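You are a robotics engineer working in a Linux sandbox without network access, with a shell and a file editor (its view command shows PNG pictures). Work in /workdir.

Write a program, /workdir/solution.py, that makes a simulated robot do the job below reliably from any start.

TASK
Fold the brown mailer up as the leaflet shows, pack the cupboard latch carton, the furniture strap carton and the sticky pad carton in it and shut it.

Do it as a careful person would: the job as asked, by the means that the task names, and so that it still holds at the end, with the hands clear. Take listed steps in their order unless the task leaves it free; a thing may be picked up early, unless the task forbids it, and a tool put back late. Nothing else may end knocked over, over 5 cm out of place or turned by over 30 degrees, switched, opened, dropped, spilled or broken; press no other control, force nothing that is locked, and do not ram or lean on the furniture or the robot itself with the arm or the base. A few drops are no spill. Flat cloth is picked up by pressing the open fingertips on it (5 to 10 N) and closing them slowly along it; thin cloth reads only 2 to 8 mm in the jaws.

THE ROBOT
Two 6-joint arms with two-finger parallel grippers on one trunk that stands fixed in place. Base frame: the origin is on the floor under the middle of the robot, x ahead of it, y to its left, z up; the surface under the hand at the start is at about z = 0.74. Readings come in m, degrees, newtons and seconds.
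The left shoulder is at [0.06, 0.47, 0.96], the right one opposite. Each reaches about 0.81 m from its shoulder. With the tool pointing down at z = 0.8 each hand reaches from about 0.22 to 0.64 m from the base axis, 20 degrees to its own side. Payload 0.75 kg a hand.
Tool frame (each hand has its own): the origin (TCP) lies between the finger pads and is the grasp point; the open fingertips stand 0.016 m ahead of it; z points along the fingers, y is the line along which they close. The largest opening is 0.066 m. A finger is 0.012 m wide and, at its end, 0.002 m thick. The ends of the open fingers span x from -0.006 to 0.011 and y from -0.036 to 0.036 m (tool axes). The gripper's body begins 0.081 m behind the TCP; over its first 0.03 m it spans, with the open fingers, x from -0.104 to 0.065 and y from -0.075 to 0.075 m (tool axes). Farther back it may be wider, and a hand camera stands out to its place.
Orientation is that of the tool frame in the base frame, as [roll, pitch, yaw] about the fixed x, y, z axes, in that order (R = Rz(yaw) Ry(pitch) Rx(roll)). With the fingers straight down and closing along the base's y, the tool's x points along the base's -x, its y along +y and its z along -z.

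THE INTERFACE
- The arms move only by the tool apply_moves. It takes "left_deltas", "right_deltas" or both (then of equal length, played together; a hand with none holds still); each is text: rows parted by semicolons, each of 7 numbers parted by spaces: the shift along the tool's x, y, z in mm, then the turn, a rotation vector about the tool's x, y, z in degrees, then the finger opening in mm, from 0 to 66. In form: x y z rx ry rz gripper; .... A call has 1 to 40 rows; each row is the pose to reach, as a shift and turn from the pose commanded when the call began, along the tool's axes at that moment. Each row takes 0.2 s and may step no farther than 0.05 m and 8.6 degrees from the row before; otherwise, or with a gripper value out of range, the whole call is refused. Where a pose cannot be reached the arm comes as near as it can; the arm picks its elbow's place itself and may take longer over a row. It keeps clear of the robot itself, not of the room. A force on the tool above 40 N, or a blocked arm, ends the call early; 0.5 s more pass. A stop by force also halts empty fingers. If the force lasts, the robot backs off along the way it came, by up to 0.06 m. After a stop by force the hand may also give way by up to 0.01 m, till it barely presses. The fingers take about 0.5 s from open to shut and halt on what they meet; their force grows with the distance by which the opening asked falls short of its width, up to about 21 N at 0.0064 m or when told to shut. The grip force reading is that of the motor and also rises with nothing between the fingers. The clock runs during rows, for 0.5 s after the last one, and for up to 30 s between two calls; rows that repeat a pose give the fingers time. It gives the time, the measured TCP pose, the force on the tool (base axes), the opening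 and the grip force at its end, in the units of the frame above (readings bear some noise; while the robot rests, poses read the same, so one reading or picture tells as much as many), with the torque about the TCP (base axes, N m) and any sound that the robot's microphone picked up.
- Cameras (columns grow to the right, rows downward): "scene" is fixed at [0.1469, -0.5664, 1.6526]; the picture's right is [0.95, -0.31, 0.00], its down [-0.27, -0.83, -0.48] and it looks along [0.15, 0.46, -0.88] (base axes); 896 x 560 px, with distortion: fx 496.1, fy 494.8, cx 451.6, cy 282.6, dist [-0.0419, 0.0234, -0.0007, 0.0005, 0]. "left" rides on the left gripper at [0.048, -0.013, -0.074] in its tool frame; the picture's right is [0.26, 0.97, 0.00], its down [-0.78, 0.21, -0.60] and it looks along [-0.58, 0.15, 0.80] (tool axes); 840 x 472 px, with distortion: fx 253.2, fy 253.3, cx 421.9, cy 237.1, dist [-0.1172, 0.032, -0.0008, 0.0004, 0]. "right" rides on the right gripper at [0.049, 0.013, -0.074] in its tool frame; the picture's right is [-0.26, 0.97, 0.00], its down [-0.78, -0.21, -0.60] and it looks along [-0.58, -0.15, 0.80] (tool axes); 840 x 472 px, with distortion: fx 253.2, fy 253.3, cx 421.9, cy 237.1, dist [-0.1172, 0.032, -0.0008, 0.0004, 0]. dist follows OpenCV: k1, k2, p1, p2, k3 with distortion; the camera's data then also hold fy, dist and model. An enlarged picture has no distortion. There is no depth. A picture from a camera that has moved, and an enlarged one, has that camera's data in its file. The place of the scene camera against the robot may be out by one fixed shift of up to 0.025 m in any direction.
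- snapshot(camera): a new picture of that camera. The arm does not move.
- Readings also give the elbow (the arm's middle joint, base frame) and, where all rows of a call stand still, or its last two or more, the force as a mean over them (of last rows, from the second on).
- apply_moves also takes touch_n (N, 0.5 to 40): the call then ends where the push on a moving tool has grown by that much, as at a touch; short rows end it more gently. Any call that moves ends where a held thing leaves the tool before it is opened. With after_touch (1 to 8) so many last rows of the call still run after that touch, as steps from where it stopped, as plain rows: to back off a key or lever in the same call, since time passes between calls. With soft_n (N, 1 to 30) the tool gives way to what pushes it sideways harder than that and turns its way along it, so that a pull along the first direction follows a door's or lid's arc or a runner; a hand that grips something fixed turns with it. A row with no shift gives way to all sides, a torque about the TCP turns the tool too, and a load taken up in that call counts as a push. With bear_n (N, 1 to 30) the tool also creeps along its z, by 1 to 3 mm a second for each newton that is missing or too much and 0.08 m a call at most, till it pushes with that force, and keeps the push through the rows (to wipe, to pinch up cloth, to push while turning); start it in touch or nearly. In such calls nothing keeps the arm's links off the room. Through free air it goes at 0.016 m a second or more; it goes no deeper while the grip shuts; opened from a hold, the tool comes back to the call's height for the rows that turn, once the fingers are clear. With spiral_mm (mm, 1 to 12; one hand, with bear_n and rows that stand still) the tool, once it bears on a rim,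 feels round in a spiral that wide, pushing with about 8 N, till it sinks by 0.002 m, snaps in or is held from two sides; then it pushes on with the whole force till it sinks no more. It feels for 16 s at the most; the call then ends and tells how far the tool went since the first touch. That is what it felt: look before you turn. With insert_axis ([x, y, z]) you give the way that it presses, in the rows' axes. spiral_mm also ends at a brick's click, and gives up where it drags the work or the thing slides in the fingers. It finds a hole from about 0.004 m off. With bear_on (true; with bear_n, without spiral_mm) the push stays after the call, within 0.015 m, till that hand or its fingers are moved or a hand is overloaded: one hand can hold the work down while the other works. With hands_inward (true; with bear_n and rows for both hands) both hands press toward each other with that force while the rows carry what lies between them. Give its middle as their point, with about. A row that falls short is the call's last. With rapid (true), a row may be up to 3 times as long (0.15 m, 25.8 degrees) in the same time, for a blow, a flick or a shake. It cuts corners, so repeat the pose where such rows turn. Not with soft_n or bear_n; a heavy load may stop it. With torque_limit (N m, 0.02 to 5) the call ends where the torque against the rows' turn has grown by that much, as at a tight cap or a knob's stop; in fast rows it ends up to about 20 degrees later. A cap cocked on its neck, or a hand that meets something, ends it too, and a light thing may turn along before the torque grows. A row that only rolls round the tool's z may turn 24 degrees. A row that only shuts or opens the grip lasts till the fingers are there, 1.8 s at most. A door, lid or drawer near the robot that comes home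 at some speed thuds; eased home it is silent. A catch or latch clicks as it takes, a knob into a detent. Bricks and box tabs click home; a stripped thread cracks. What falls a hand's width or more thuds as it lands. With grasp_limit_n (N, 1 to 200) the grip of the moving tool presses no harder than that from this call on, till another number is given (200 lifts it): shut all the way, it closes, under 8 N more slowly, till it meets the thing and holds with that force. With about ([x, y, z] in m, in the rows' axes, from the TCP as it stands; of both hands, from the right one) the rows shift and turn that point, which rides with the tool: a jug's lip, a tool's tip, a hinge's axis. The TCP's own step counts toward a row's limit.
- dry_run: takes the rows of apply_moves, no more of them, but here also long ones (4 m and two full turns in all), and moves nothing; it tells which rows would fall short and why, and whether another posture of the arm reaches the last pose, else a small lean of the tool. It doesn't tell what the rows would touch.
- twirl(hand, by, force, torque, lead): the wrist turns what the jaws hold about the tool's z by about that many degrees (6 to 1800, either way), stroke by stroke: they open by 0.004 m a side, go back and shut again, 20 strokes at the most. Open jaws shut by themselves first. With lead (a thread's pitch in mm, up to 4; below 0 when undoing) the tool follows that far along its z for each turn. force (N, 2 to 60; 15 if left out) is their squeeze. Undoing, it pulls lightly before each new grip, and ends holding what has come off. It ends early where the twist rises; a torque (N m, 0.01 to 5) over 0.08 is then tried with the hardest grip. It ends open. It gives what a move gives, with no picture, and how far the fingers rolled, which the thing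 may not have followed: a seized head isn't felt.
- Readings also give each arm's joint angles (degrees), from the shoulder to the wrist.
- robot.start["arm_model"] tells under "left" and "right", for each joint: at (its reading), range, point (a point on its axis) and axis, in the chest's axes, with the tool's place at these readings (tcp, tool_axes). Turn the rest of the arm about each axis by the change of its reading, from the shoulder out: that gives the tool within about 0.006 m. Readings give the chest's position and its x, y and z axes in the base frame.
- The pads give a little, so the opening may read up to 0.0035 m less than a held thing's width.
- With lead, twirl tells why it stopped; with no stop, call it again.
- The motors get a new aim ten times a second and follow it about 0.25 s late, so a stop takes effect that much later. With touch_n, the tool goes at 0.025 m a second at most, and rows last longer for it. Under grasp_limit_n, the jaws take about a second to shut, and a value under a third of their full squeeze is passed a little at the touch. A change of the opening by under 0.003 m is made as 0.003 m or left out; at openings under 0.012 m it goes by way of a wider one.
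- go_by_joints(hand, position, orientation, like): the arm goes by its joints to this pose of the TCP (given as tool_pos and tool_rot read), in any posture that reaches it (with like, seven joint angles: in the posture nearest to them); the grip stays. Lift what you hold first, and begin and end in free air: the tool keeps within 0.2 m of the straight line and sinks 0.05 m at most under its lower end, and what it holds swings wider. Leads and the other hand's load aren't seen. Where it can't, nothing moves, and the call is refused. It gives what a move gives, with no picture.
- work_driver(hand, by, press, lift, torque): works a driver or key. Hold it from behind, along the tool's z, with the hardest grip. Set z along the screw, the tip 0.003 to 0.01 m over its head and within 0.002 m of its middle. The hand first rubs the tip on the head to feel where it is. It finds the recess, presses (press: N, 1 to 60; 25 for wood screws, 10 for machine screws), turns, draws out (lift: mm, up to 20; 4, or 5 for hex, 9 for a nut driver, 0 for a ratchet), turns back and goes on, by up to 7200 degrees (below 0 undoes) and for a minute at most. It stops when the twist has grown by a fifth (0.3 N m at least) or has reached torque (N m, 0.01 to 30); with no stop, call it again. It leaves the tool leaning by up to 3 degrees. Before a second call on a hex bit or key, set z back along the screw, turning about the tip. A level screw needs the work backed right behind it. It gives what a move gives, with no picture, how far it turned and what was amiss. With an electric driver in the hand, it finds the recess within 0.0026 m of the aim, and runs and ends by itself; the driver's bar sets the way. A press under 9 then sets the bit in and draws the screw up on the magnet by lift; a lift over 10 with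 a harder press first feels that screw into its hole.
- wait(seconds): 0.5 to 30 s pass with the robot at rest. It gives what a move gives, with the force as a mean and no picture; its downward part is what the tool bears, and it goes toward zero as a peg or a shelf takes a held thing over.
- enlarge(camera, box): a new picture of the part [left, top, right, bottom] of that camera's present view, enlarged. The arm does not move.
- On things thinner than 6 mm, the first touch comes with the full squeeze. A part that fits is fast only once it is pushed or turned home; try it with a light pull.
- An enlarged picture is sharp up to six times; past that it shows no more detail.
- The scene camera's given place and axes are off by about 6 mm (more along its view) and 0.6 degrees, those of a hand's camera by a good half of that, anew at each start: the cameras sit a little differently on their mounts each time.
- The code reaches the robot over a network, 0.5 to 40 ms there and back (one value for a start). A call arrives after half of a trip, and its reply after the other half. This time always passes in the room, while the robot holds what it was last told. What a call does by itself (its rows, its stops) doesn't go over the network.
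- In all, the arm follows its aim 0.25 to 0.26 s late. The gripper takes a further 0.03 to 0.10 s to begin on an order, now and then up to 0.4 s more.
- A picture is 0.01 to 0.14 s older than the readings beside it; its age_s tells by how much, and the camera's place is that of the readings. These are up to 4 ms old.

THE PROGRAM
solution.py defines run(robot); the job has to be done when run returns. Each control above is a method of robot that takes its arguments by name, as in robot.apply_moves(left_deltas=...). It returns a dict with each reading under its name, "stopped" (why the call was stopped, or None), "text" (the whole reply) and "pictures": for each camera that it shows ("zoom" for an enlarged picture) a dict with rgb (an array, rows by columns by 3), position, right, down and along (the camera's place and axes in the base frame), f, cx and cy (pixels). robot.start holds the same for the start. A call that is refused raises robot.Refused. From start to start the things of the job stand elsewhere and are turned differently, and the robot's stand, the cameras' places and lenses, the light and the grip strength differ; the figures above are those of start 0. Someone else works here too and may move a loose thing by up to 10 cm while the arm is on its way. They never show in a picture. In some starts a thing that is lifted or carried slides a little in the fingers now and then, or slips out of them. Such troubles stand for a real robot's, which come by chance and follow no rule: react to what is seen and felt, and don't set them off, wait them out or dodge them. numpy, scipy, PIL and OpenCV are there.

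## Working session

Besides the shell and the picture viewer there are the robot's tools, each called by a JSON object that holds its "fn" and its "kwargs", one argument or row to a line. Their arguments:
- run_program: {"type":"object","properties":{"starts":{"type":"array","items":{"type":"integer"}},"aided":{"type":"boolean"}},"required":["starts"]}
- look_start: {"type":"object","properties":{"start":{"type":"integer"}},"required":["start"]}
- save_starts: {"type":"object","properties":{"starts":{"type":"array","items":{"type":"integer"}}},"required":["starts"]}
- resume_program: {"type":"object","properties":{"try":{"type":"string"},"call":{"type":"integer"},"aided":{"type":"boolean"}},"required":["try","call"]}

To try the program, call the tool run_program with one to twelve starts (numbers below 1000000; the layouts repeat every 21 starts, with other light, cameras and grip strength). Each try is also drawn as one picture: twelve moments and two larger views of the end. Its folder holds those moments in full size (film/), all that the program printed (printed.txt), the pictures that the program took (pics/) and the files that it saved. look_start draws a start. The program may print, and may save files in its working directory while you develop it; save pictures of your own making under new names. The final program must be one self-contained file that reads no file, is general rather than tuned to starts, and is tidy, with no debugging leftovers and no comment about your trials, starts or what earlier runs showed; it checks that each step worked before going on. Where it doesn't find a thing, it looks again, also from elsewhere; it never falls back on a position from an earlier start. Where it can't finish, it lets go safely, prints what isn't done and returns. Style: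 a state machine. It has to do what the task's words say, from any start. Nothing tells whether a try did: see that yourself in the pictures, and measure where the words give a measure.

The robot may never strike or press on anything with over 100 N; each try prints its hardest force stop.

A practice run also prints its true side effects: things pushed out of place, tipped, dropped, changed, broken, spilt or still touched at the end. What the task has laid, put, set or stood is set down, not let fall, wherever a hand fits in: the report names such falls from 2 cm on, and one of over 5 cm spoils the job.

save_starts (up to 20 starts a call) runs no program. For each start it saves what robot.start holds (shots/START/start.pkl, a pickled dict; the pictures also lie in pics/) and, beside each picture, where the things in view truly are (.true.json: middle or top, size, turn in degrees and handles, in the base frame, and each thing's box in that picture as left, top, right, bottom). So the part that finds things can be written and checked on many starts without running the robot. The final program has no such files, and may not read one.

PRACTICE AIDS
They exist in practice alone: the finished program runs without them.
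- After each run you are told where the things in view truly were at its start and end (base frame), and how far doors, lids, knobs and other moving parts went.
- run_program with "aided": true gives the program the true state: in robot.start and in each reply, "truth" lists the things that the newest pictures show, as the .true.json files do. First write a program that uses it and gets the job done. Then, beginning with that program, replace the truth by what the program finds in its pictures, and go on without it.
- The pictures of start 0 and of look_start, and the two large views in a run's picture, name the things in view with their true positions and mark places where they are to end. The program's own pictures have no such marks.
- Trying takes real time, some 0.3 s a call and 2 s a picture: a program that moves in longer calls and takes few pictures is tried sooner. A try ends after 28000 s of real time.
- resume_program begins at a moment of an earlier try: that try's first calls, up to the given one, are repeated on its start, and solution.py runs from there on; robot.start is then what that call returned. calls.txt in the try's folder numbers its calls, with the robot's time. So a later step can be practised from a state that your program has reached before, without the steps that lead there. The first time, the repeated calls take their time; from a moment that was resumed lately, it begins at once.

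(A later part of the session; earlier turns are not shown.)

```bash
cd /workdir/runs; grep "==\|!!\|LOOK\|lift_edge:1[4578]\|swing_wall:4[67]\|hold_ears:14\|CAL" 060_start5/trace.txt | cut -c1-175 | sed -n '/ck03/,$p' | grep -v "LOOK hold_base"; echo; grep -v "measure_arms" 060_start6/trace.txt | cut -c1-175 | sed -n '/ck01/,$p'
```

```text
== fold the back wall  ck03_117.pkl t169 real183
 LOOK wall:3 p47 [299.5   7. ] -4.5 813/851 813/851 | dB 2.5 -1.0 -0.5 z1 t0 lbe=-0(0) rbe=-0(0) (2s)
 LOOK lift_edge:3<swing_wall:25 p51 [301.1   7.3] -4.5 182/202 182/202 | dB 4.1 -0.7 -0.5 z0 t0 (0s)
  lift_edge:14<swing_wall:25     #131 l tip [103.6 121.9   3.8] err [ 2.6 -0.8  0.4] F [ 2 -2  7] w50.7
  lift_edge:15<swing_wall:25     #132 l tip [101.6 115.5   4. ] err [ 0.6 -1.2  0.6] F [-2  8  1] w51.7
  lift_edge:17<swing_wall:25     #133 l tip [101.7 114.9  14.6] err [ 0.7 -1.3 -0.2] F [ 5  2 -3] w51.9
  lift_edge:17<swing_wall:25     #134 l tip [102.  113.7  22.7] err [ 0.9 -0.7 -2.2] F [ 8  1 -3] w51.7
  lift_edge:17<swing_wall:25     #135 l tip [91.9 98.5 33.9] err [ -9.1 -12.5  -0.5] F [ 6 -5 -3] w50.8
  lift_edge:17<swing_wall:25     #136 l tip [92.5 95.9 40.2] err [ -8.6 -10.6  -3. ] F [ 6 -2 -3] w50.8
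  lift_edge:17<swing_wall:25     #137 l tip [93.3 94.  46.3] err [-7.7 -6.7 -4.6] F [ 6 -3 -2] w50.8
  lift_edge:18<swing_wall:25     #138 l tip [101.5 124.3  68.9] err [ 0.4 -0.6  0.5] F [ 5 -4 -3] w50.8
 LOOK lift_edge:20<swing_wall:25 p52 [300.7   7.3] -4.6 181/197 181/197 | dB 3.7 -0.7 0.4 z0 t0 lbe=4(6) (0s)
!!  the left back ear did not come up
== fold the back wall  ck03_147.pkl t209 real243
 LOOK wall:3 p55 [300.    7.1] -4.5 816/847 816/847 | dB 3.0 -0.9 0.5 z0 t0 lbe=5(6) rbe=-0(0) (2s)
 LOOK lift_edge:3<swing_wall:25 p59 [301.3   7.4] -4.5 180/203 180/203 | dB 4.3 -0.6 0.5 z0 t0 (0s)
  lift_edge:14<swing_wall:25     #163 l tip [103.2 120.8   3.9] err [ 2.2 -2.   0.3] F [-3  3  6] w51.3
  lift_edge:15<swing_wall:25     #164 l tip [101.3 115.2   3.9] err [ 0.3 -1.6  0.4] F [-2 10  2] w49.9
  lift_edge:17<swing_wall:25     #165 l tip [101.5 113.   16.2] err [ 0.5 -3.2  1.3] F [ 7  2 -2] w49.9
  lift_edge:17<swing_wall:25     #166 l tip [ 99.7 109.1  25.9] err [-1.2 -5.3  0.9] F [ 7 -1 -2] w49.5
  lift_edge:17<swing_wall:25     #167 l tip [ 95.7 101.9  33.8] err [-5.3 -9.1 -0.8] F [ 7 -2 -3] w49.2
  lift_edge:17<swing_wall:25     #168 l tip [93.3 98.4 40.4] err [-7.7 -8.  -3. ] F [ 6 -3 -4] w49.0
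  lift_edge:17<swing_wall:25     #169 l tip [93.3 95.3 46. ] err [-7.7 -5.4 -5. ] F [ 6 -3 -3] w49.0
  lift_edge:18<swing_wall:25     #170 l tip [102.3 123.9  69.1] err [ 1.4 -1.   0.6] F [ 5 -3 -3] w48.9
 LOOK lift_edge:20<swing_wall:25 p60 [301.    7.4] -4.6 178/192 178/192 | dB 4.0 -0.6 0.4 z0 t0 lbe=23(23) (0s)
 LOOK swing_wall:40<wall:9 p62 [380.6  -1.2] -4.5 11/77 32/59 32/59 32/58 | dB 3.6 -0.2 -0.5 z0 t0 lbe=23(3) (0s)
  swing_wall:46<wall:9           #186 l tip [26.7 95.3 41.2] err [-1.  -0.3  0.9] F [ 5 -3  7] w1.9
  swing_wall:47<wall:9           #187 l tip [21.3 93.8 36.5] err [ 2.2 -0.4  4.3] F [ 7 -6 14] w2.5
 LOOK wall:11 p64 [383.4  -3.1] -1.3 526/605 627/724 | dB 2.4 -1.1 -0.3 z0 t0 lbe=-11(-9) rbe=-2(-4) (2s)
== fold the front wall  ck04_193.pkl t278 real374
 LOOK wall:3 p66 [382.8  -3.3] -1.2 629/724 629/724 | dB 1.8 -1.3 -0.2 z0 t0 lfe=1(1) (2s)
 LOOK lift_edge:3<swing_wall:25 p70 [384.6  -2.2] -1.2 193/212 193/212 | dB 3.6 -0.2 -0.2 z0 t0 (0s)
  lift_edge:14<swing_wall:25     #205 l tip [-101.3  123.7    3.3] err [-0.3  1.   0.1] F [ 0  0 13] w49.8
  lift_edge:15<swing_wall:25     #206 l tip [-101.9  116.     3.6] err [-0.9 -0.7  0.4] F [-3 10  3] w50.8
  lift_edge:17<swing_wall:25     #207 l tip [-101.7  115.8   13.5] err [-0.7 -0.5 -1.1] F [ 4  1 -4] w50.7
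  lift_edge:17<swing_wall:25     #208 l tip [-101.8  113.8   23.4] err [-0.7 -0.5 -1.3] F [ 2  1 -3] w50.7
  lift_edge:17<swing_wall:25     #209 l tip [-102.2  110.3   33.5] err [-1.  -0.7 -0.7] F [ 3 -1 -2] w50.3
  lift_edge:17<swing_wall:25     #210 l tip [-103.9  104.5   42. ] err [-2.7 -2.  -1. ] F [ 3 -2 -3] w49.9
  lift_edge:17<swing_wall:25     #211 l tip [-104.7  101.1   47.7] err [-3.4  0.4 -3. ] F [ 5 -2 -3] w49.9
  lift_edge:18<swing_wall:25     #212 l tip [-101.6  124.6   69.8] err [-0.2 -0.3  1.6] F [ 2 -4 -3] w49.8
 LOOK lift_edge:20<swing_wall:25 p71 [384.1  -2.6] -1.3 223/249 223/249 | dB 3.1 -0.6 -0.3 z0 t0 lfe=19(20) (0s)
  swing_wall:46<wall:9           #222 l tip [-26.7  97.4  38.3] err [3.4 1.3 1.2] F [-4  2 10] w1.9
  swing_wall:47<wall:9           #223 l tip [-20.3  96.2  32.8] err [1.8 1.1 3.1] F [-8  6 28] w2.1
 LOOK wall:11 p73 [388.   -2.5] -0.8 614/718 615/719 | dB 3.0 -1.5 0.2 z0 t0 lfe=-5(-4) rfe=-7(-6) (2s)
== fold the left ears  ck05_229.pkl t344 real467
 LOOK ears:3 p77 [389.4  -1.2] -0.8 344/409 344/409 | dB 3.4 -0.2 0.2 z0 t0 fw=75(77) bw=71(72) lfe=-5(-4) (1s)
 LOOK ears:10 p79 [390.5  -2.3] -1.7 630/750 630/750 | dB 3.5 -1.3 0.3 z0 t0 lfe=92(91) (3s)
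== fold the right ears  ck06_251.pkl t393 real545
 LOOK ears:3 p83 [391.3  -3.7] -1.6 282/388 282/388 | dB 3.3 -2.7 0.4 z0 t0 fw=72(74) bw=68(69) rfe=-7(-6) (1s)
 LOOK ears:10 p85 [390.7  -2.3] -1.4 648/772 648/772 | dB 2.7 -1.3 -0.4 z0 t0 rfe=91(90) rbe=93(92) (3s)
== fold the right side  ck07_273.pkl t444 real622
 LOOK hold_ears:11<side:3 p87 [391.3  -3.1] -1.5 453/512 453/512 | dB 3.3 -2.1 -0.5 z0 t0 fw=71(71) bw=66(66) lfe=90(91) lbe=91(92) (0s)
  hold_ears:14<side:3            #280 l tip [-8.5 99.8 35.5] err [ -8.6  10.2 -22.9] F [-1  0  1] w29.1
 LOOK lift_edge:3<raise_side:11 p89 [394.6  -2.5] -2.4 84/157 105/167 | dB 2.6 -1.5 -0.4 z0 t0 fw=85(60) bw=85(74) (0s)
  lift_edge:14<raise_side:11     #289 r tip [  -1.1 -214.4    3.7] err [1.9 1.7 0.3] F [-1 -1  5] w50.8
  lift_edge:15<raise_side:11     #290 r tip [  -9.4 -198.2    4.9] err [-6.4 11.8  1.4] F [-3 -3  1] w51.2
  lift_edge:17<raise_side:11     #291 r tip [  -9.  -196.6   21.6] err [-6.  12.7  3.7] F [ 4  4 -3] w51.0
  lift_edge:17<raise_side:11     #292 r tip [  -9.8 -194.9   34.1] err [-6.8 11.8  3.1] F [ 5  3 -3] w51.0
  lift_edge:17<raise_side:11     #293 r tip [  -8.8 -192.    45.6] err [-5.8 10.1  2.2] F [ 5  3 -4] w51.0
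  lift_edge:17<raise_side:11     #294 r tip [  -8.9 -188.3   56. ] err [-5.9  7.6  1.3] F [ 4  4 -4] w51.0
  lift_edge:17<raise_side:11     #295 r tip [  -8.9 -183.    63.9] err [-5.9  5.2 -0.9] F [ 5  3 -3] w51.0
  lift_edge:17<raise_side:11     #296 r tip [  -8.8 -176.8   71. ] err [-5.8  2.6 -2.2] F [ 4  3 -3] w51.0
  lift_edge:18<raise_side:11     #297 r tip [  -2.6 -212.9   83.1] err [0.4 0.6 2. ] F [ 4  3 -3] w51.0
 LOOK lift_edge:20<raise_side:11 p90 [392.8   9.1] -3.5 85/230 118/224 118/224 117/224 | dB 2.8 -1.9 0.5 z0 t0 fw=85(60) bw=85(72) lfe=90(103) rwt=9(0) riw=-9(0) (1s)
!!  the right inner wall did not come up
== fold the right side  ck07_305.pkl t499 real683
 LOOK hold_ears:11<side:3 p93 [393.1   9.1] -3.6 240/505 239/505 244/505 239/505 | dB 3.1 -1.9 0.4 z0 t0 fw=82(60) bw=85(72) lfe=89(91) lbe=97(92) (1s)
  hold_ears:14<side:3            #314 l tip [-6.3 97.3 36.3] err [ -6.4   9.2 -22. ] F [-2  3  2] w30.4
 LOOK lift_edge:3<raise_side:11 p95 [391.7   9.3] -2.7 98/171 97/170 | dB 3.7 -1.7 0.3 z0 t0 fw=85(61) bw=85(70) rwt=9(0) riw=-9(0) (0s)
  lift_edge:14<raise_side:11     #323 r tip [  -3.5 -217.9    3.4] err [-0.5 -1.8 -0.1] F [ 1  1 13] w49.9
  lift_edge:15<raise_side:11     #324 r tip [ -10.2 -200.1    4.3] err [-7.2  9.9  0.8] F [-3 -2  2] w50.1
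  lift_edge:17<raise_side:11     #325 r tip [  -7.4 -198.1   20.3] err [-4.4 11.2  2.4] F [ 4  2 -3] w50.1
  lift_edge:17<raise_side:11     #326 r tip [  -8.5 -196.2   32.5] err [-5.5 10.5  1.5] F [ 5  3 -4] w49.9
  lift_edge:17<raise_side:11     #327 r tip [  -7.8 -193.6   43.7] err [-4.8  8.6  0.3] F [ 4  3 -3] w49.9
  lift_edge:17<raise_side:11     #328 r tip [ -10.  -188.9   54.3] err [-7.   7.1 -0.4] F [ 4  3 -3] w49.9
  lift_edge:17<raise_side:11     #329 r tip [ -10.3 -184.2   62.8] err [-7.3  4.1 -1.9] F [ 3  4 -3] w49.9
  lift_edge:17<raise_side:11     #330 r tip [  -9.5 -178.4   69.4] err [-6.5  0.9 -3.8] F [ 4  3 -4] w49.9
  lift_edge:18<raise_side:11     #331 r tip [  -1.8 -215.5   81.1] err [ 1.2 -2.  -0. ] F [ 5  4 -2] w49.9
 LOOK lift_edge:20<raise_side:11 p96 [391.8  19.9] -3.4 81/230 118/223 117/223 117/223 | dB 3.8 -2.1 -0.4 z0 t0 fw=85(61) bw=85(69) lfe=89(102) rwt=2(1) riw=-0(1) (1s)
!!  the right inner wall did not come up
== end t552 real746

== clear the table  ck01_28.pkl t35 real38
  travel:10<lookouts:3           #29 l tip [ 47.7 415.5 258.6] err [ 0.4 -0.5 -1.4] F [-4  4 -2] w66.1
  travel:10<lookouts:3           #29 r tip [ -26.8 -119.   258. ] err [ 0.  -0.1 -2. ] F [-3 -2 -1] w66.1
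 CARTON p14 clc [428.3 334.1 740. ] 143 h17 mis 1.8 | true [428. 332. 748.] 144 t0
 CARTON p14 clc None | true [428. 332. 748.] 144 t0
 CARTON p14 fsc None | true [ 326. -365.  751.] 42 t0
 CARTON p14 fsc [ 326.2 -365.6  740. ] 43 h16 mis 1.0 | true [ 326. -365.  751.] 42 t0
 CARTON p14 spc None | true [ 464. -388.  748.] 46 t0
 CARTON p14 spc [ 459.1 -381.8  740. ] 49 h42 mis 2.8 | true [ 464. -388.  748.] 46 t0
  approach:13<clear_table:8      #32 l tip [175.5 478.3  56.8] err [ 0.2  0.3 -0.7] F [ 0 -1  2] w66.1
 CARTON p15 clc [426.8 332.1 740. ] 144 h17 mis 0.6 | true [428. 332. 748.] 144 t0
  pick:4<park:5                  #34 l tip [191.2 459.2  29.1] err [-0.1  0.5 -0.4] F [-4  3  1] w66.1
  pick:6<park:5                  #35 l tip [190.7 458.2   7.6] err [-0.6 -0.5  0.1] F [1 0 2] w66.1
  pick:9<park:5                  #36 l tip [188.8 459.    5.2] err [-2.5  0.3 -2.3] F [-3  2  4] w49.0
  pick:11<park:5                 #37 l tip [190.3 457.3  32.5] err [-1.  -1.4  0. ] F [-1  0 -4] w49.0
  park:9<clear_table:8           #38 l tip [191.7 471.   31.8] err [ 0.4 -0.8 -0.7] F [ 6 -3 -4] w49.0
  set_down:2<park:12             #39 l tip [190.6 471.6   6.2] err [-0.7 -0.2 -1.3] F [0 0 1] w49.0
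  set_down:3<park:12             #40 l tip [189.8 471.2   5.3] err [-1.5 -0.6 -2.2] F [-1  0  1] w63.0
  set_down:4<park:12             #41 l tip [191.6 471.   88.2] err [ 0.3 -0.8  0.7] F [ 0  0 -4] w63.0
  travel:10<stand_by:3           #42 l tip [ 27.  302.9 166.7] err [0.2 0.2 1.7] F [ 2 -5 -1] w66.1
  travel:10<stand_by:3           #42 r tip [ -37.6 -162.8  167.4] err [0.1 0.  2.4] F [4 1 0] w66.1
 LOOK clear_table:10 p17 [ 299.6 -148.4] 7.9 781/825 781/825 | dB -1.4 1.6 -0.1 z0 t0 (0s)
  slide:15<clear_table:11        #45 l tip [ -3.  191.7  70.7] err [-3.   1.7 -2.1] F [-3  5  0] w66.1
  slide:15<clear_table:11        #45 r tip [  -0.4 -188.    70.6] err [-0.4  2.  -2.2] F [-4 -1  1] w66.1
 LOOK slide:16<clear_table:11 p19 [ 299.8 -149. ] 7.9 258/270 258/270 | dB -1.2 1.0 -0.1 z0 t0 (0s)
    TEXT stopped in row 5 (right hand): the force on the tool passed its limit at 66 N (the readings are from after the stop); the commanded pose is now the measured one
  slide:19<clear_table:11        #48 l tip [ -2.7 191.6   4. ] err [0. 0. 0.] F [ 0 -2 -2] w0.0
  slide:19<clear_table:11        #48 r tip [  -1.7 -189.4   18.7] err [0. 0. 0.] F [-3  0  2] w0.0
!!  a move ended early: stopped in row 5 (right hand): the force on the tool passed its limit at 66 N (the readings are from after the stop); the commanded pose is now the mea
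      [f20] dB -2.2 -0.0 0.9 z1 t0
  release:6<recover:6            #51 l tip [ 14.8 183.5  95.1] err [ 1.3 -5.1 12.8] F [ 0 -1 -3] w65.7
  travel:10<stand_by:3           #52 l tip [ 29.9 298.9 180.1] err [ 3.  -4.3 15.1] F [ 3 -4  0] w65.7
  release:6<recover:6            #54 r tip [  17.6 -193.1   99. ] err [ 3.1 -0.9  2.2] F [ 0  0 -3] w65.7
  travel:10<stand_by:3           #55 r tip [ -35.7 -164.5  169.5] err [ 2.  -2.1  4.5] F [4 1 1] w65.7
== clear the table  ck01_56.pkl t74 real88
  travel:10<lookouts:3           #57 l tip [ 49.1 415.1 260.7] err [ 1.3 -1.3  0.7] F [-2  2 -2] w65.7
  travel:10<lookouts:3           #57 r tip [ -26.2 -118.4  258.6] err [ 0.1  0.1 -1.4] F [-4 -1 -1] w65.7
 CARTON p22 clc [427.2 345.9 740. ] -0 h17 mis 1.4 | true [427. 344. 748.] 180 t0
 CARTON p22 clc None | true [427. 344. 748.] 180 t0
 CARTON p22 fsc None | true [ 361. -362.  751.] 43 t0
 CARTON p22 fsc [ 361.3 -360.6  740. ] 44 h16 mis 2.2 | true [ 361. -362.  751.] 43 t0
 CARTON p22 spc None | true [ 464. -388.  748.] 46 t0
 CARTON p22 spc [ 458.6 -382.   740. ] 49 h42 mis 2.8 | true [ 464. -388.  748.] 46 t0
  travel:10<stand_by:3           #60 l tip [ 27.3 303.2 167.6] err [0.4 0.  2.6] F [ 3 -4  0] w65.7
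  travel:10<stand_by:3           #60 r tip [ -36.7 -163.3  168. ] err [ 0.9 -1.   3. ] F [4 2 0] w65.7
 LOOK clear_table:10 p24 [ 329.6 -146.2] 8.9 122/830 775/832 | dB -2.4 0.8 -0.1 z1 t0 (0s)
  slide:15<clear_table:11        #63 l tip [  0.4 191.   68.3] err [ 0.4  1.  -4.5] F [-3  5 -1] w65.7
  slide:15<clear_table:11        #63 r tip [  -1.9 -190.9   71.3] err [-1.9 -0.9 -1.5] F [-5  0  1] w65.7
 LOOK slide:16<clear_table:11 p26 [ 330.4 -146.8] 8.9 261/276 261/276 | dB -1.6 0.2 -0.1 z1 t0 (0s)
    TEXT stopped in row 6 (right hand): the force on the tool passed its limit at 49 N (the readings are from after the stop); the commanded pose is now the measured one
  slide:19<clear_table:11        #66 l tip [ -1.4 190.4   2.7] err [0. 0. 0.] F [ 1 -3 -1] w0.0
  slide:19<clear_table:11        #66 r tip [   0.4 -189.5   18.6] err [0. 0. 0.] F [1 1 2] w0.0
!!  a move ended early: stopped in row 6 (right hand): the force on the tool passed its limit at 49 N (the readings are from after the stop); the commanded pose is now the mea
      [f27] dB -3.6 0.2 -0.1 z1 t0
  release:6<recover:6            #68 l tip [ 15.6 184.   91.6] err [ 1.1 -3.6 10.5] F [ 0 -1 -3] w65.5
  travel:10<stand_by:3           #69 l tip [ 33.6 297.1 178.9] err [ 1.7 -3.4 13.9] F [ 3 -4 -1] w65.5
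  release:6<recover:6            #71 r tip [  18.6 -191.8   98.6] err [3.4 1.1 1.3] F [ 0  0 -4] w66.1
  travel:10<stand_by:3           #72 r tip [ -37.2 -165.3  170.1] err [ 3.7 -1.5  5.1] F [5 1 0] w66.1
== end t96 real118
```

```bash
cd /workdir/dev; wc -l core.py vision0.py box.py track.py find.py job.py harness.py; cat mk.sh; ls /workdir/runs | tail -8
```

```text
  346 core.py
  209 vision0.py
   66 box.py
  195 track.py
  100 find.py
  843 job.py
  146 harness.py
 1905 total
# mk.sh [final] | mk.sh '{"stop":3}'
cd /workdir/dev; cat core.py vision0.py box.py track.py find.py job.py > clean.py
if [ "$1" = final ]; then cp clean.py ../solution.py; else cat clean.py harness.py > ../solution.py; echo "${1:-{\}}" > cfg.json; fi
python3 -m py_compile ../solution.py && cat cfg.json
055_start2
056_start2
057_start2
058_start2
059_start2
060_start2
060_start5
060_start6
```

```bash
cd /workdir/dev; cat core.py
```

```text
import copy
import itertools
import re

import numpy as np
import cv2
from scipy.optimize import least_squares
from scipy.spatial import cKDTree
from scipy.spatial.transform import Rotation

# Lengths are in millimetres and angles in degrees throughout.

# ---------------------------------------------------------------- geometry

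X, Y, Z = np.eye(3)
TABLE = 740.0


def vec(*a):
    return np.array(a, float)


def unit(v):
    v = np.asarray(v, float)
    return v / np.linalg.norm(v, axis=-1, keepdims=True)


def cos(a):
    return np.cos(np.radians(a))


def sin(a):
    return np.sin(np.radians(a))


def atan2(y, x):
    return np.degrees(np.arctan2(y, x))


def wrap(a, period=360.0):
    return (a + period / 2) % period - period / 2


def turn(v):
    """Rotation matrix of a rotation vector."""
    return cv2.Rodrigues(np.radians(np.asarray(v, float)))[0]


def turn_vector(R):
    return np.degrees(Rotation.from_matrix(R).as_rotvec())


def rot_x(a):
    c, s = cos(a), sin(a)
    return np.array([[1, 0, 0], [0, c, -s], [0, s, c]])


def rot_y(a):
    c, s = cos(a), sin(a)
    return np.array([[c, 0, s], [0, 1, 0], [-s, 0, c]])


def rot_z(a):
    c, s = cos(a), sin(a)
    return np.array([[c, -s, 0], [s, c, 0], [0, 0, 1]])


class Pose:
    """A rigid placement; a * b is b given in the frame a."""

    def __init__(self, p=(0, 0, 0), R=None):
        self.p = np.array(p, float)
        self.R = np.eye(3) if R is None else R

    def __mul__(self, other):
        return Pose(self.p + self.R @ other.p, self.R @ other.R)

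    def __call__(self, points):
        return np.asarray(points, float) @ self.R.T + self.p

    @property
    def yaw(self):
        return atan2(self.R[1, 0], self.R[0, 0])

    def inverse(self):
        return Pose(-self.R.T @ self.p, self.R.T)

    def shifted(self, d):
        return Pose(self.p + d, self.R)

    def nudged(self, x):
        """Shifted by x[:3] and turned about its own origin by x[3:]."""
        return Pose(self.p + x[:3], turn(x[3:]) @ self.R)

    def minus(self, other):
        return np.r_[self.p - other.p, turn_vector(self.R @ other.R.T)]


def on_table(x, y, yaw):
    return Pose((x, y, TABLE), rot_z(yaw))


def grip_axes(yaw, lean_x=0.0, lean_y=0.0):
    """Tool axes pointing down with the camera side toward `yaw`; the body leans toward +x and +y by the angles given."""
    return turn((-lean_y, lean_x, 0)) @ rot_z(yaw) @ np.diag([1.0, -1.0, -1.0])


class Trouble(Exception):
    """A step cannot go on as planned."""


# ---------------------------------------------------------------- arms

SIDE = {"left": 1, "right": -1}
UPPER_ARM, FOREARM, HAND = vec(59.55, 0, 300), 300.0, 199.8
FLANGE = np.array([[0, 0, 1.0], [0, 1, 0], [-1, 0, 0]])
TIP = Pose((2.6, 0, 16))
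JOINT_LOW = vec(-170, -100, 14, -168, -100, -170)
JOINT_HIGH = vec(170, 71, 175, 168, 122, 170)
FRICTION = vec(0.16, 0.76, 0.42, 0.14, 0.2, 0.14)
SAG = vec(0, -0.85, 0, 0, 0, 0)
STIFFNESS = vec(1.3, 4.4, 4.4, 0.45, 1.8, 0.3) * 1000
CALIBRATION_SPREAD = np.r_[1, 1, 1.5, 3, 3, 4, [1.0] * 3, [0.4] * 3, [3.0] * 3, [0.5] * 3]
WORK_MIDDLE = vec(330, 0, TABLE)


def forward(side, q):
    """Pose of the TCP, and a point on each joint's axis with its direction."""
    shoulder = vec(60, 470 * side, 960)
    waist = rot_z(-side * q[0])
    upper = waist @ rot_y(q[1])
    lower = upper @ rot_y(q[2] - 90)
    elbow = shoulder + upper @ UPPER_ARM
    wrist = elbow + lower[:, 0] * FOREARM
    rolled = lower @ rot_x(-side * q[3])
    hand = rolled @ rot_y(q[4]) @ rot_x(-side * q[5])
    points = np.array([shoulder, shoulder, elbow, wrist, wrist, wrist])
    axes = np.array([-side * Z, waist[:, 1], waist[:, 1], -side * lower[:, 0], rolled[:, 1], -side * hand[:, 0]])
    return Pose(wrist + hand[:, 0] * HAND, hand @ FLANGE), points, axes


def backward(side, pose, near):
    """Joint angles nearest to `near` that give the TCP's pose, or None."""
    w = pose.p - pose.R[:, 2] * HAND - vec(60, 470 * side, 960)
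    reach, span, upper = np.hypot(w[0], w[1]), np.linalg.norm(w), np.linalg.norm(UPPER_ARM)
    if span >= upper + FOREARM:
        return None
    waist = atan2(w[1], w[0])
    rise = atan2(w[2], reach) + np.degrees(np.arccos((upper ** 2 + span ** 2 - FOREARM ** 2) / (2 * upper * span)))
    shoulder = atan2(UPPER_ARM[2], UPPER_ARM[0]) - rise
    pitch = atan2(upper * sin(rise) - w[2], reach - upper * cos(rise))
    M = (rot_z(waist) @ rot_y(pitch)).T @ pose.R @ FLANGE.T
    bend = np.degrees(np.arccos(np.clip(M[0, 0], -1, 1)))
    roll, spin = -side * atan2(M[1, 0], -M[2, 0]), -side * atan2(M[0, 1], M[0, 2])
    arm = [-side * waist, shoulder, pitch + 90 - shoulder]
    options = [vec(*arm, near[3] + wrap(roll + flip - near[3]), sign * bend, near[5] + wrap(spin + flip - near[5]))
               for flip, sign in ((0, 1), (180, -1))]
    return min(options, key=lambda q: np.abs(q - near).sum())


class Arm:
    """One arm: its readings, its calibration and the aim last sent to it. Poses are those of the fingertips' middle."""

    def __init__(self, name, reply):
        self.name, self.side = name, SIDE[name]
        self.calibration, self.bias, self.hue = np.zeros(18), np.zeros(6), None
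        self.eye = Pose((48.6, -12.9 * self.side, -74.1), unit(np.array(
            [[0.2559 * self.side, 0.9667, 0], [-0.7758, 0.2053 * self.side, -0.5966], [-0.5768, 0.1527 * self.side, 0.8025]])).T)
        self.read(reply)
        self.opening = self.width
        self.rest_at(self.joints)

    def read(self, reply):
        angles = np.delete(np.array(reply[self.name + "_joint angles"], float), 2)
        tcp = Pose(np.array(reply[self.name + "_tool_pos"]) * 1000,
                   Rotation.from_euler("xyz", reply[self.name + "_tool_rot"], degrees=True).as_matrix())
        pose, points, axes = forward(self.side, angles)
        J = np.vstack([np.radians(np.cross(axes, pose.p - points)).T / 0.06, axes.T / 0.04])
        error = tcp.minus(pose) / np.repeat([0.06, 0.04], 3)
        self.joints = angles + np.linalg.solve(J.T @ J + np.eye(6) / 0.04 ** 2, J.T @ error)
        self.width = reply[self.name + "_gripper_width"] * 1000
        self.force = np.array(reply[self.name + "_wrist_force"], float)

    def rest_at(self, q):
        self.aim, self.wanted, self.drag = q.copy(), q.copy(), np.zeros(6)

    def frames(self, calibration=None):
        c = self.calibration if calibration is None else calibration
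        stand = Pose(WORK_MIDDLE + c[12:15], turn(c[15:18])) * Pose(-WORK_MIDDLE)
        return stand, c[:6], Pose(c[6:9], turn(c[9:12])) * TIP

    def pose_at(self, q, calibration=None):
        stand, offsets, tool = self.frames(calibration)
        return stand * forward(self.side, q + offsets)[0] * tool

    def joints_for(self, pose, near):
        stand, offsets, tool = self.frames()
        q = backward(self.side, stand.inverse() * pose * tool.inverse(), near + offsets)
        return None if q is None else q - offsets

    @property
    def pose(self):
        return self.pose_at(self.joints)

    @property
    def goal(self):
        return self.pose_at(self.wanted)

    def camera_pose(self):
        return self.pose * TIP.inverse() * self.eye

    def yielding(self, q, push):
        """How far the joints' aim has to lie beyond q for the fingertips to push with the given force."""
        pose, points, axes = forward(self.side, q)
        return np.cross(axes, (pose * TIP).p - points) @ push / STIFFNESS


class Way:
    """A waypoint; what is left out stays as it was. `push` is a force to exert there, `dwell` a number of rows to stay,
    and `roomy` lets the hand roll the long way round where its last joint needs that."""

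    def __init__(self, pose=None, opening=None, push=None, step=None, dwell=0, roomy=False):
        self.pose, self.opening, self.push, self.step, self.dwell, self.roomy = pose, opening, push, step, dwell, roomy


class Motion:
    """Turns waypoints into rows, leading each joint's aim by its friction."""

    def __init__(self, robot):
        self.robot = robot
        self.arms = {name: Arm(name, robot.start) for name in SIDE}
        self.push = {name: np.zeros(3) for name in SIDE}
        self.clicks = 0

    def take(self, reply):
        self.clicks += sum(line.count("click") for line in reply["text"].splitlines() if line.startswith("heard"))
        for arm in self.arms.values():
            arm.read(reply)

    @staticmethod
    def line(arm, pose, target, q, pace, least, roomy):
        """Joint angles along the straight way from one pose to another."""
        d, roll = target.minus(pose), 0
        if roomy:
            tilt = np.cross(pose.R[:, 2], target.R[:, 2])
            d[3:] = tilt / (np.linalg.norm(tilt) + 1e-9) * atan2(np.linalg.norm(tilt), pose.R[:, 2] @ target.R[:, 2])
            tilted = Motion.line(arm, pose, pose.nudged(d), q, pace, 0, None)[-1]
            roll = wrap(arm.joints_for(target, tilted)[5]) - tilted[5]
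        count = max(int(np.ceil(max(np.linalg.norm(d[:3]) / pace, np.hypot(np.linalg.norm(d[3:]), roll) / min(7, pace)) - 1e-3)), least, 1)
        joints, checked = [q], 5 if roomy is None else 6
        for t in np.arange(1, count + 1) / count:
            q = arm.joints_for(pose.nudged(d * t) * Pose(R=rot_z(-arm.side * roll * t)), q)
            if q is None or ((q < JOINT_LOW) | (q > JOINT_HIGH))[:checked].any() or np.abs(q - joints[-1]).max() > 40:
                raise Trouble(f"the {arm.name} arm cannot reach {np.round(target.p)}")
            joints.append(q)
        return joints[1:]

    def plan(self, arm, ways, step):
        """Rows (joints, opening, push) along the waypoints; raises Trouble where the arm cannot follow."""
        pose, q, opening, push, rows = arm.goal, arm.wanted, arm.opening, self.push[arm.name], []
        for way in ways:
            way = Way(way) if isinstance(way, Pose) else way
            target = way.pose or pose
            end_push = push if way.push is None else np.asarray(way.push, float)
            end_opening = opening if way.opening is None else way.opening
            line = self.line(arm, pose, target, q, way.step or step, int(np.ceil(np.linalg.norm(end_push - push) / 3)), way.roomy)
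            rows += [(q, opening + (end_opening - opening) * t, push + (end_push - push) * t)
                     for q, t in zip(line, np.linspace(0, 1, len(line) + 1)[1:])]
            q = line[-1]
            rows += [rows[-1]] * way.dwell
            pose, opening, push = target, end_opening, end_push
        return rows

    def reaches(self, arm, *ways):
        try:
            return bool(self.plan(arm, ways, 25.0))
        except Trouble:
            return False

    def send(self, aims, carrying=False, **options):
        """Plays rows of (joint aim, opening) for each arm. A flap that leaves the fingers ends nothing, a load that is carried does."""
        first, length = 0, max(map(len, aims.values()))
        while first < length:
            text = {}
            for arm, rows in aims.items():
                origin = forward(arm.side, arm.aim)[0].inverse()
                steps = [(origin * forward(arm.side, q)[0], opening) for q, opening in rows[first:first + 40]]
                text[arm.name + "_deltas"] = "; ".join(
                    " ".join(f"{x:.3f}" for x in (*s.p, *turn_vector(s.R), np.clip(opening, 0, 66))) for s, opening in steps)
            reply = self.robot.apply_moves(**text, **options)
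            self.take(reply)
            stop = reply["stopped"]
            if stop and "left the tool" in stop and not carrying:
                first += int(re.search(r"row (\d+)", stop + " row 40")[1]) - 1
                aims = {arm: aims.get(arm) or [(arm.aim, arm.opening)] * length for arm in self.arms.values()}
                for arm in aims:
                    arm.aim = arm.joints
                continue
            if stop or "short" in reply["text"]:
                for arm in self.arms.values():
                    arm.rest_at(arm.joints)
                    self.push[arm.name] = np.zeros(3)
                raise Trouble(f"a move ended early: {stop or 'a row fell short'}")
            for arm, rows in aims.items():
                arm.aim, arm.opening = rows[first:first + 40][-1]
            first += 40

    def move(self, paths, step=25.0, free=True, **options):
        """Plays the waypoints of one arm or of both together; `free` tells that they end without a load."""
        plans = {arm: self.plan(arm, ways, step) for arm, ways in paths.items()}
        length = max(map(len, plans.values()))
        aims = {}
        for arm, rows in plans.items():
            aims[arm] = []
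            for q, opening, push in rows + [rows[-1]] * (length - len(rows)):
                arm.drag = np.clip(arm.drag + (q - arm.wanted) / 0.08, -1, 1)
                arm.wanted, self.push[arm.name] = q, push
                aims[arm].append((q + SAG + arm.bias + FRICTION * arm.drag + arm.yielding(q, push), opening))
        self.send(aims, **options)
        for arm in plans:
            if free and not self.push[arm.name].any():
                arm.bias = arm.bias + 0.6 * np.clip(arm.wanted - arm.joints, -1, 1) * np.abs(arm.drag)

    def settle(self, arm, within=0.7, tries=4):
        """Brings a free arm to its goal by correcting the aim of each joint that is off."""
        for _ in range(tries):
            if np.linalg.norm(arm.pose.p - arm.goal.p) < within:
                return
            error = arm.wanted - arm.joints
            off = np.abs(error) > vec(0.04, 0.04, 0.05, 0.12, 0.08, 0.3)
            arm.drag = np.where(off, np.sign(error), arm.drag)
            self.send({arm: [(np.where(off, arm.wanted + SAG + arm.bias + 0.9 * FRICTION * arm.drag, arm.aim), arm.opening)]})
            arm.bias = arm.bias + 0.8 * off * np.clip(arm.wanted - arm.joints, -1, 1)

    def swing(self, arm, pose, near=None):
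        """Goes to a pose in free air by the joints, which also makes the arm's aim known exactly."""
        q = arm.joints_for(pose, arm.wanted if near is None else near)
        if q is None:
            raise Trouble(f"the {arm.name} arm cannot reach {np.round(pose.p)}")
        tcp = forward(arm.side, q)[0]
        self.take(self.robot.go_by_joints(
            hand=arm.name, position=(tcp.p / 1000).tolist(),
            orientation=Rotation.from_matrix(tcp.R).as_euler("xyz", degrees=True).tolist(), like=np.insert(q, 2, 0).tolist()))
        arm.rest_at(arm.joints)
        arm.aim = q
        self.push[arm.name] = np.zeros(3)
```

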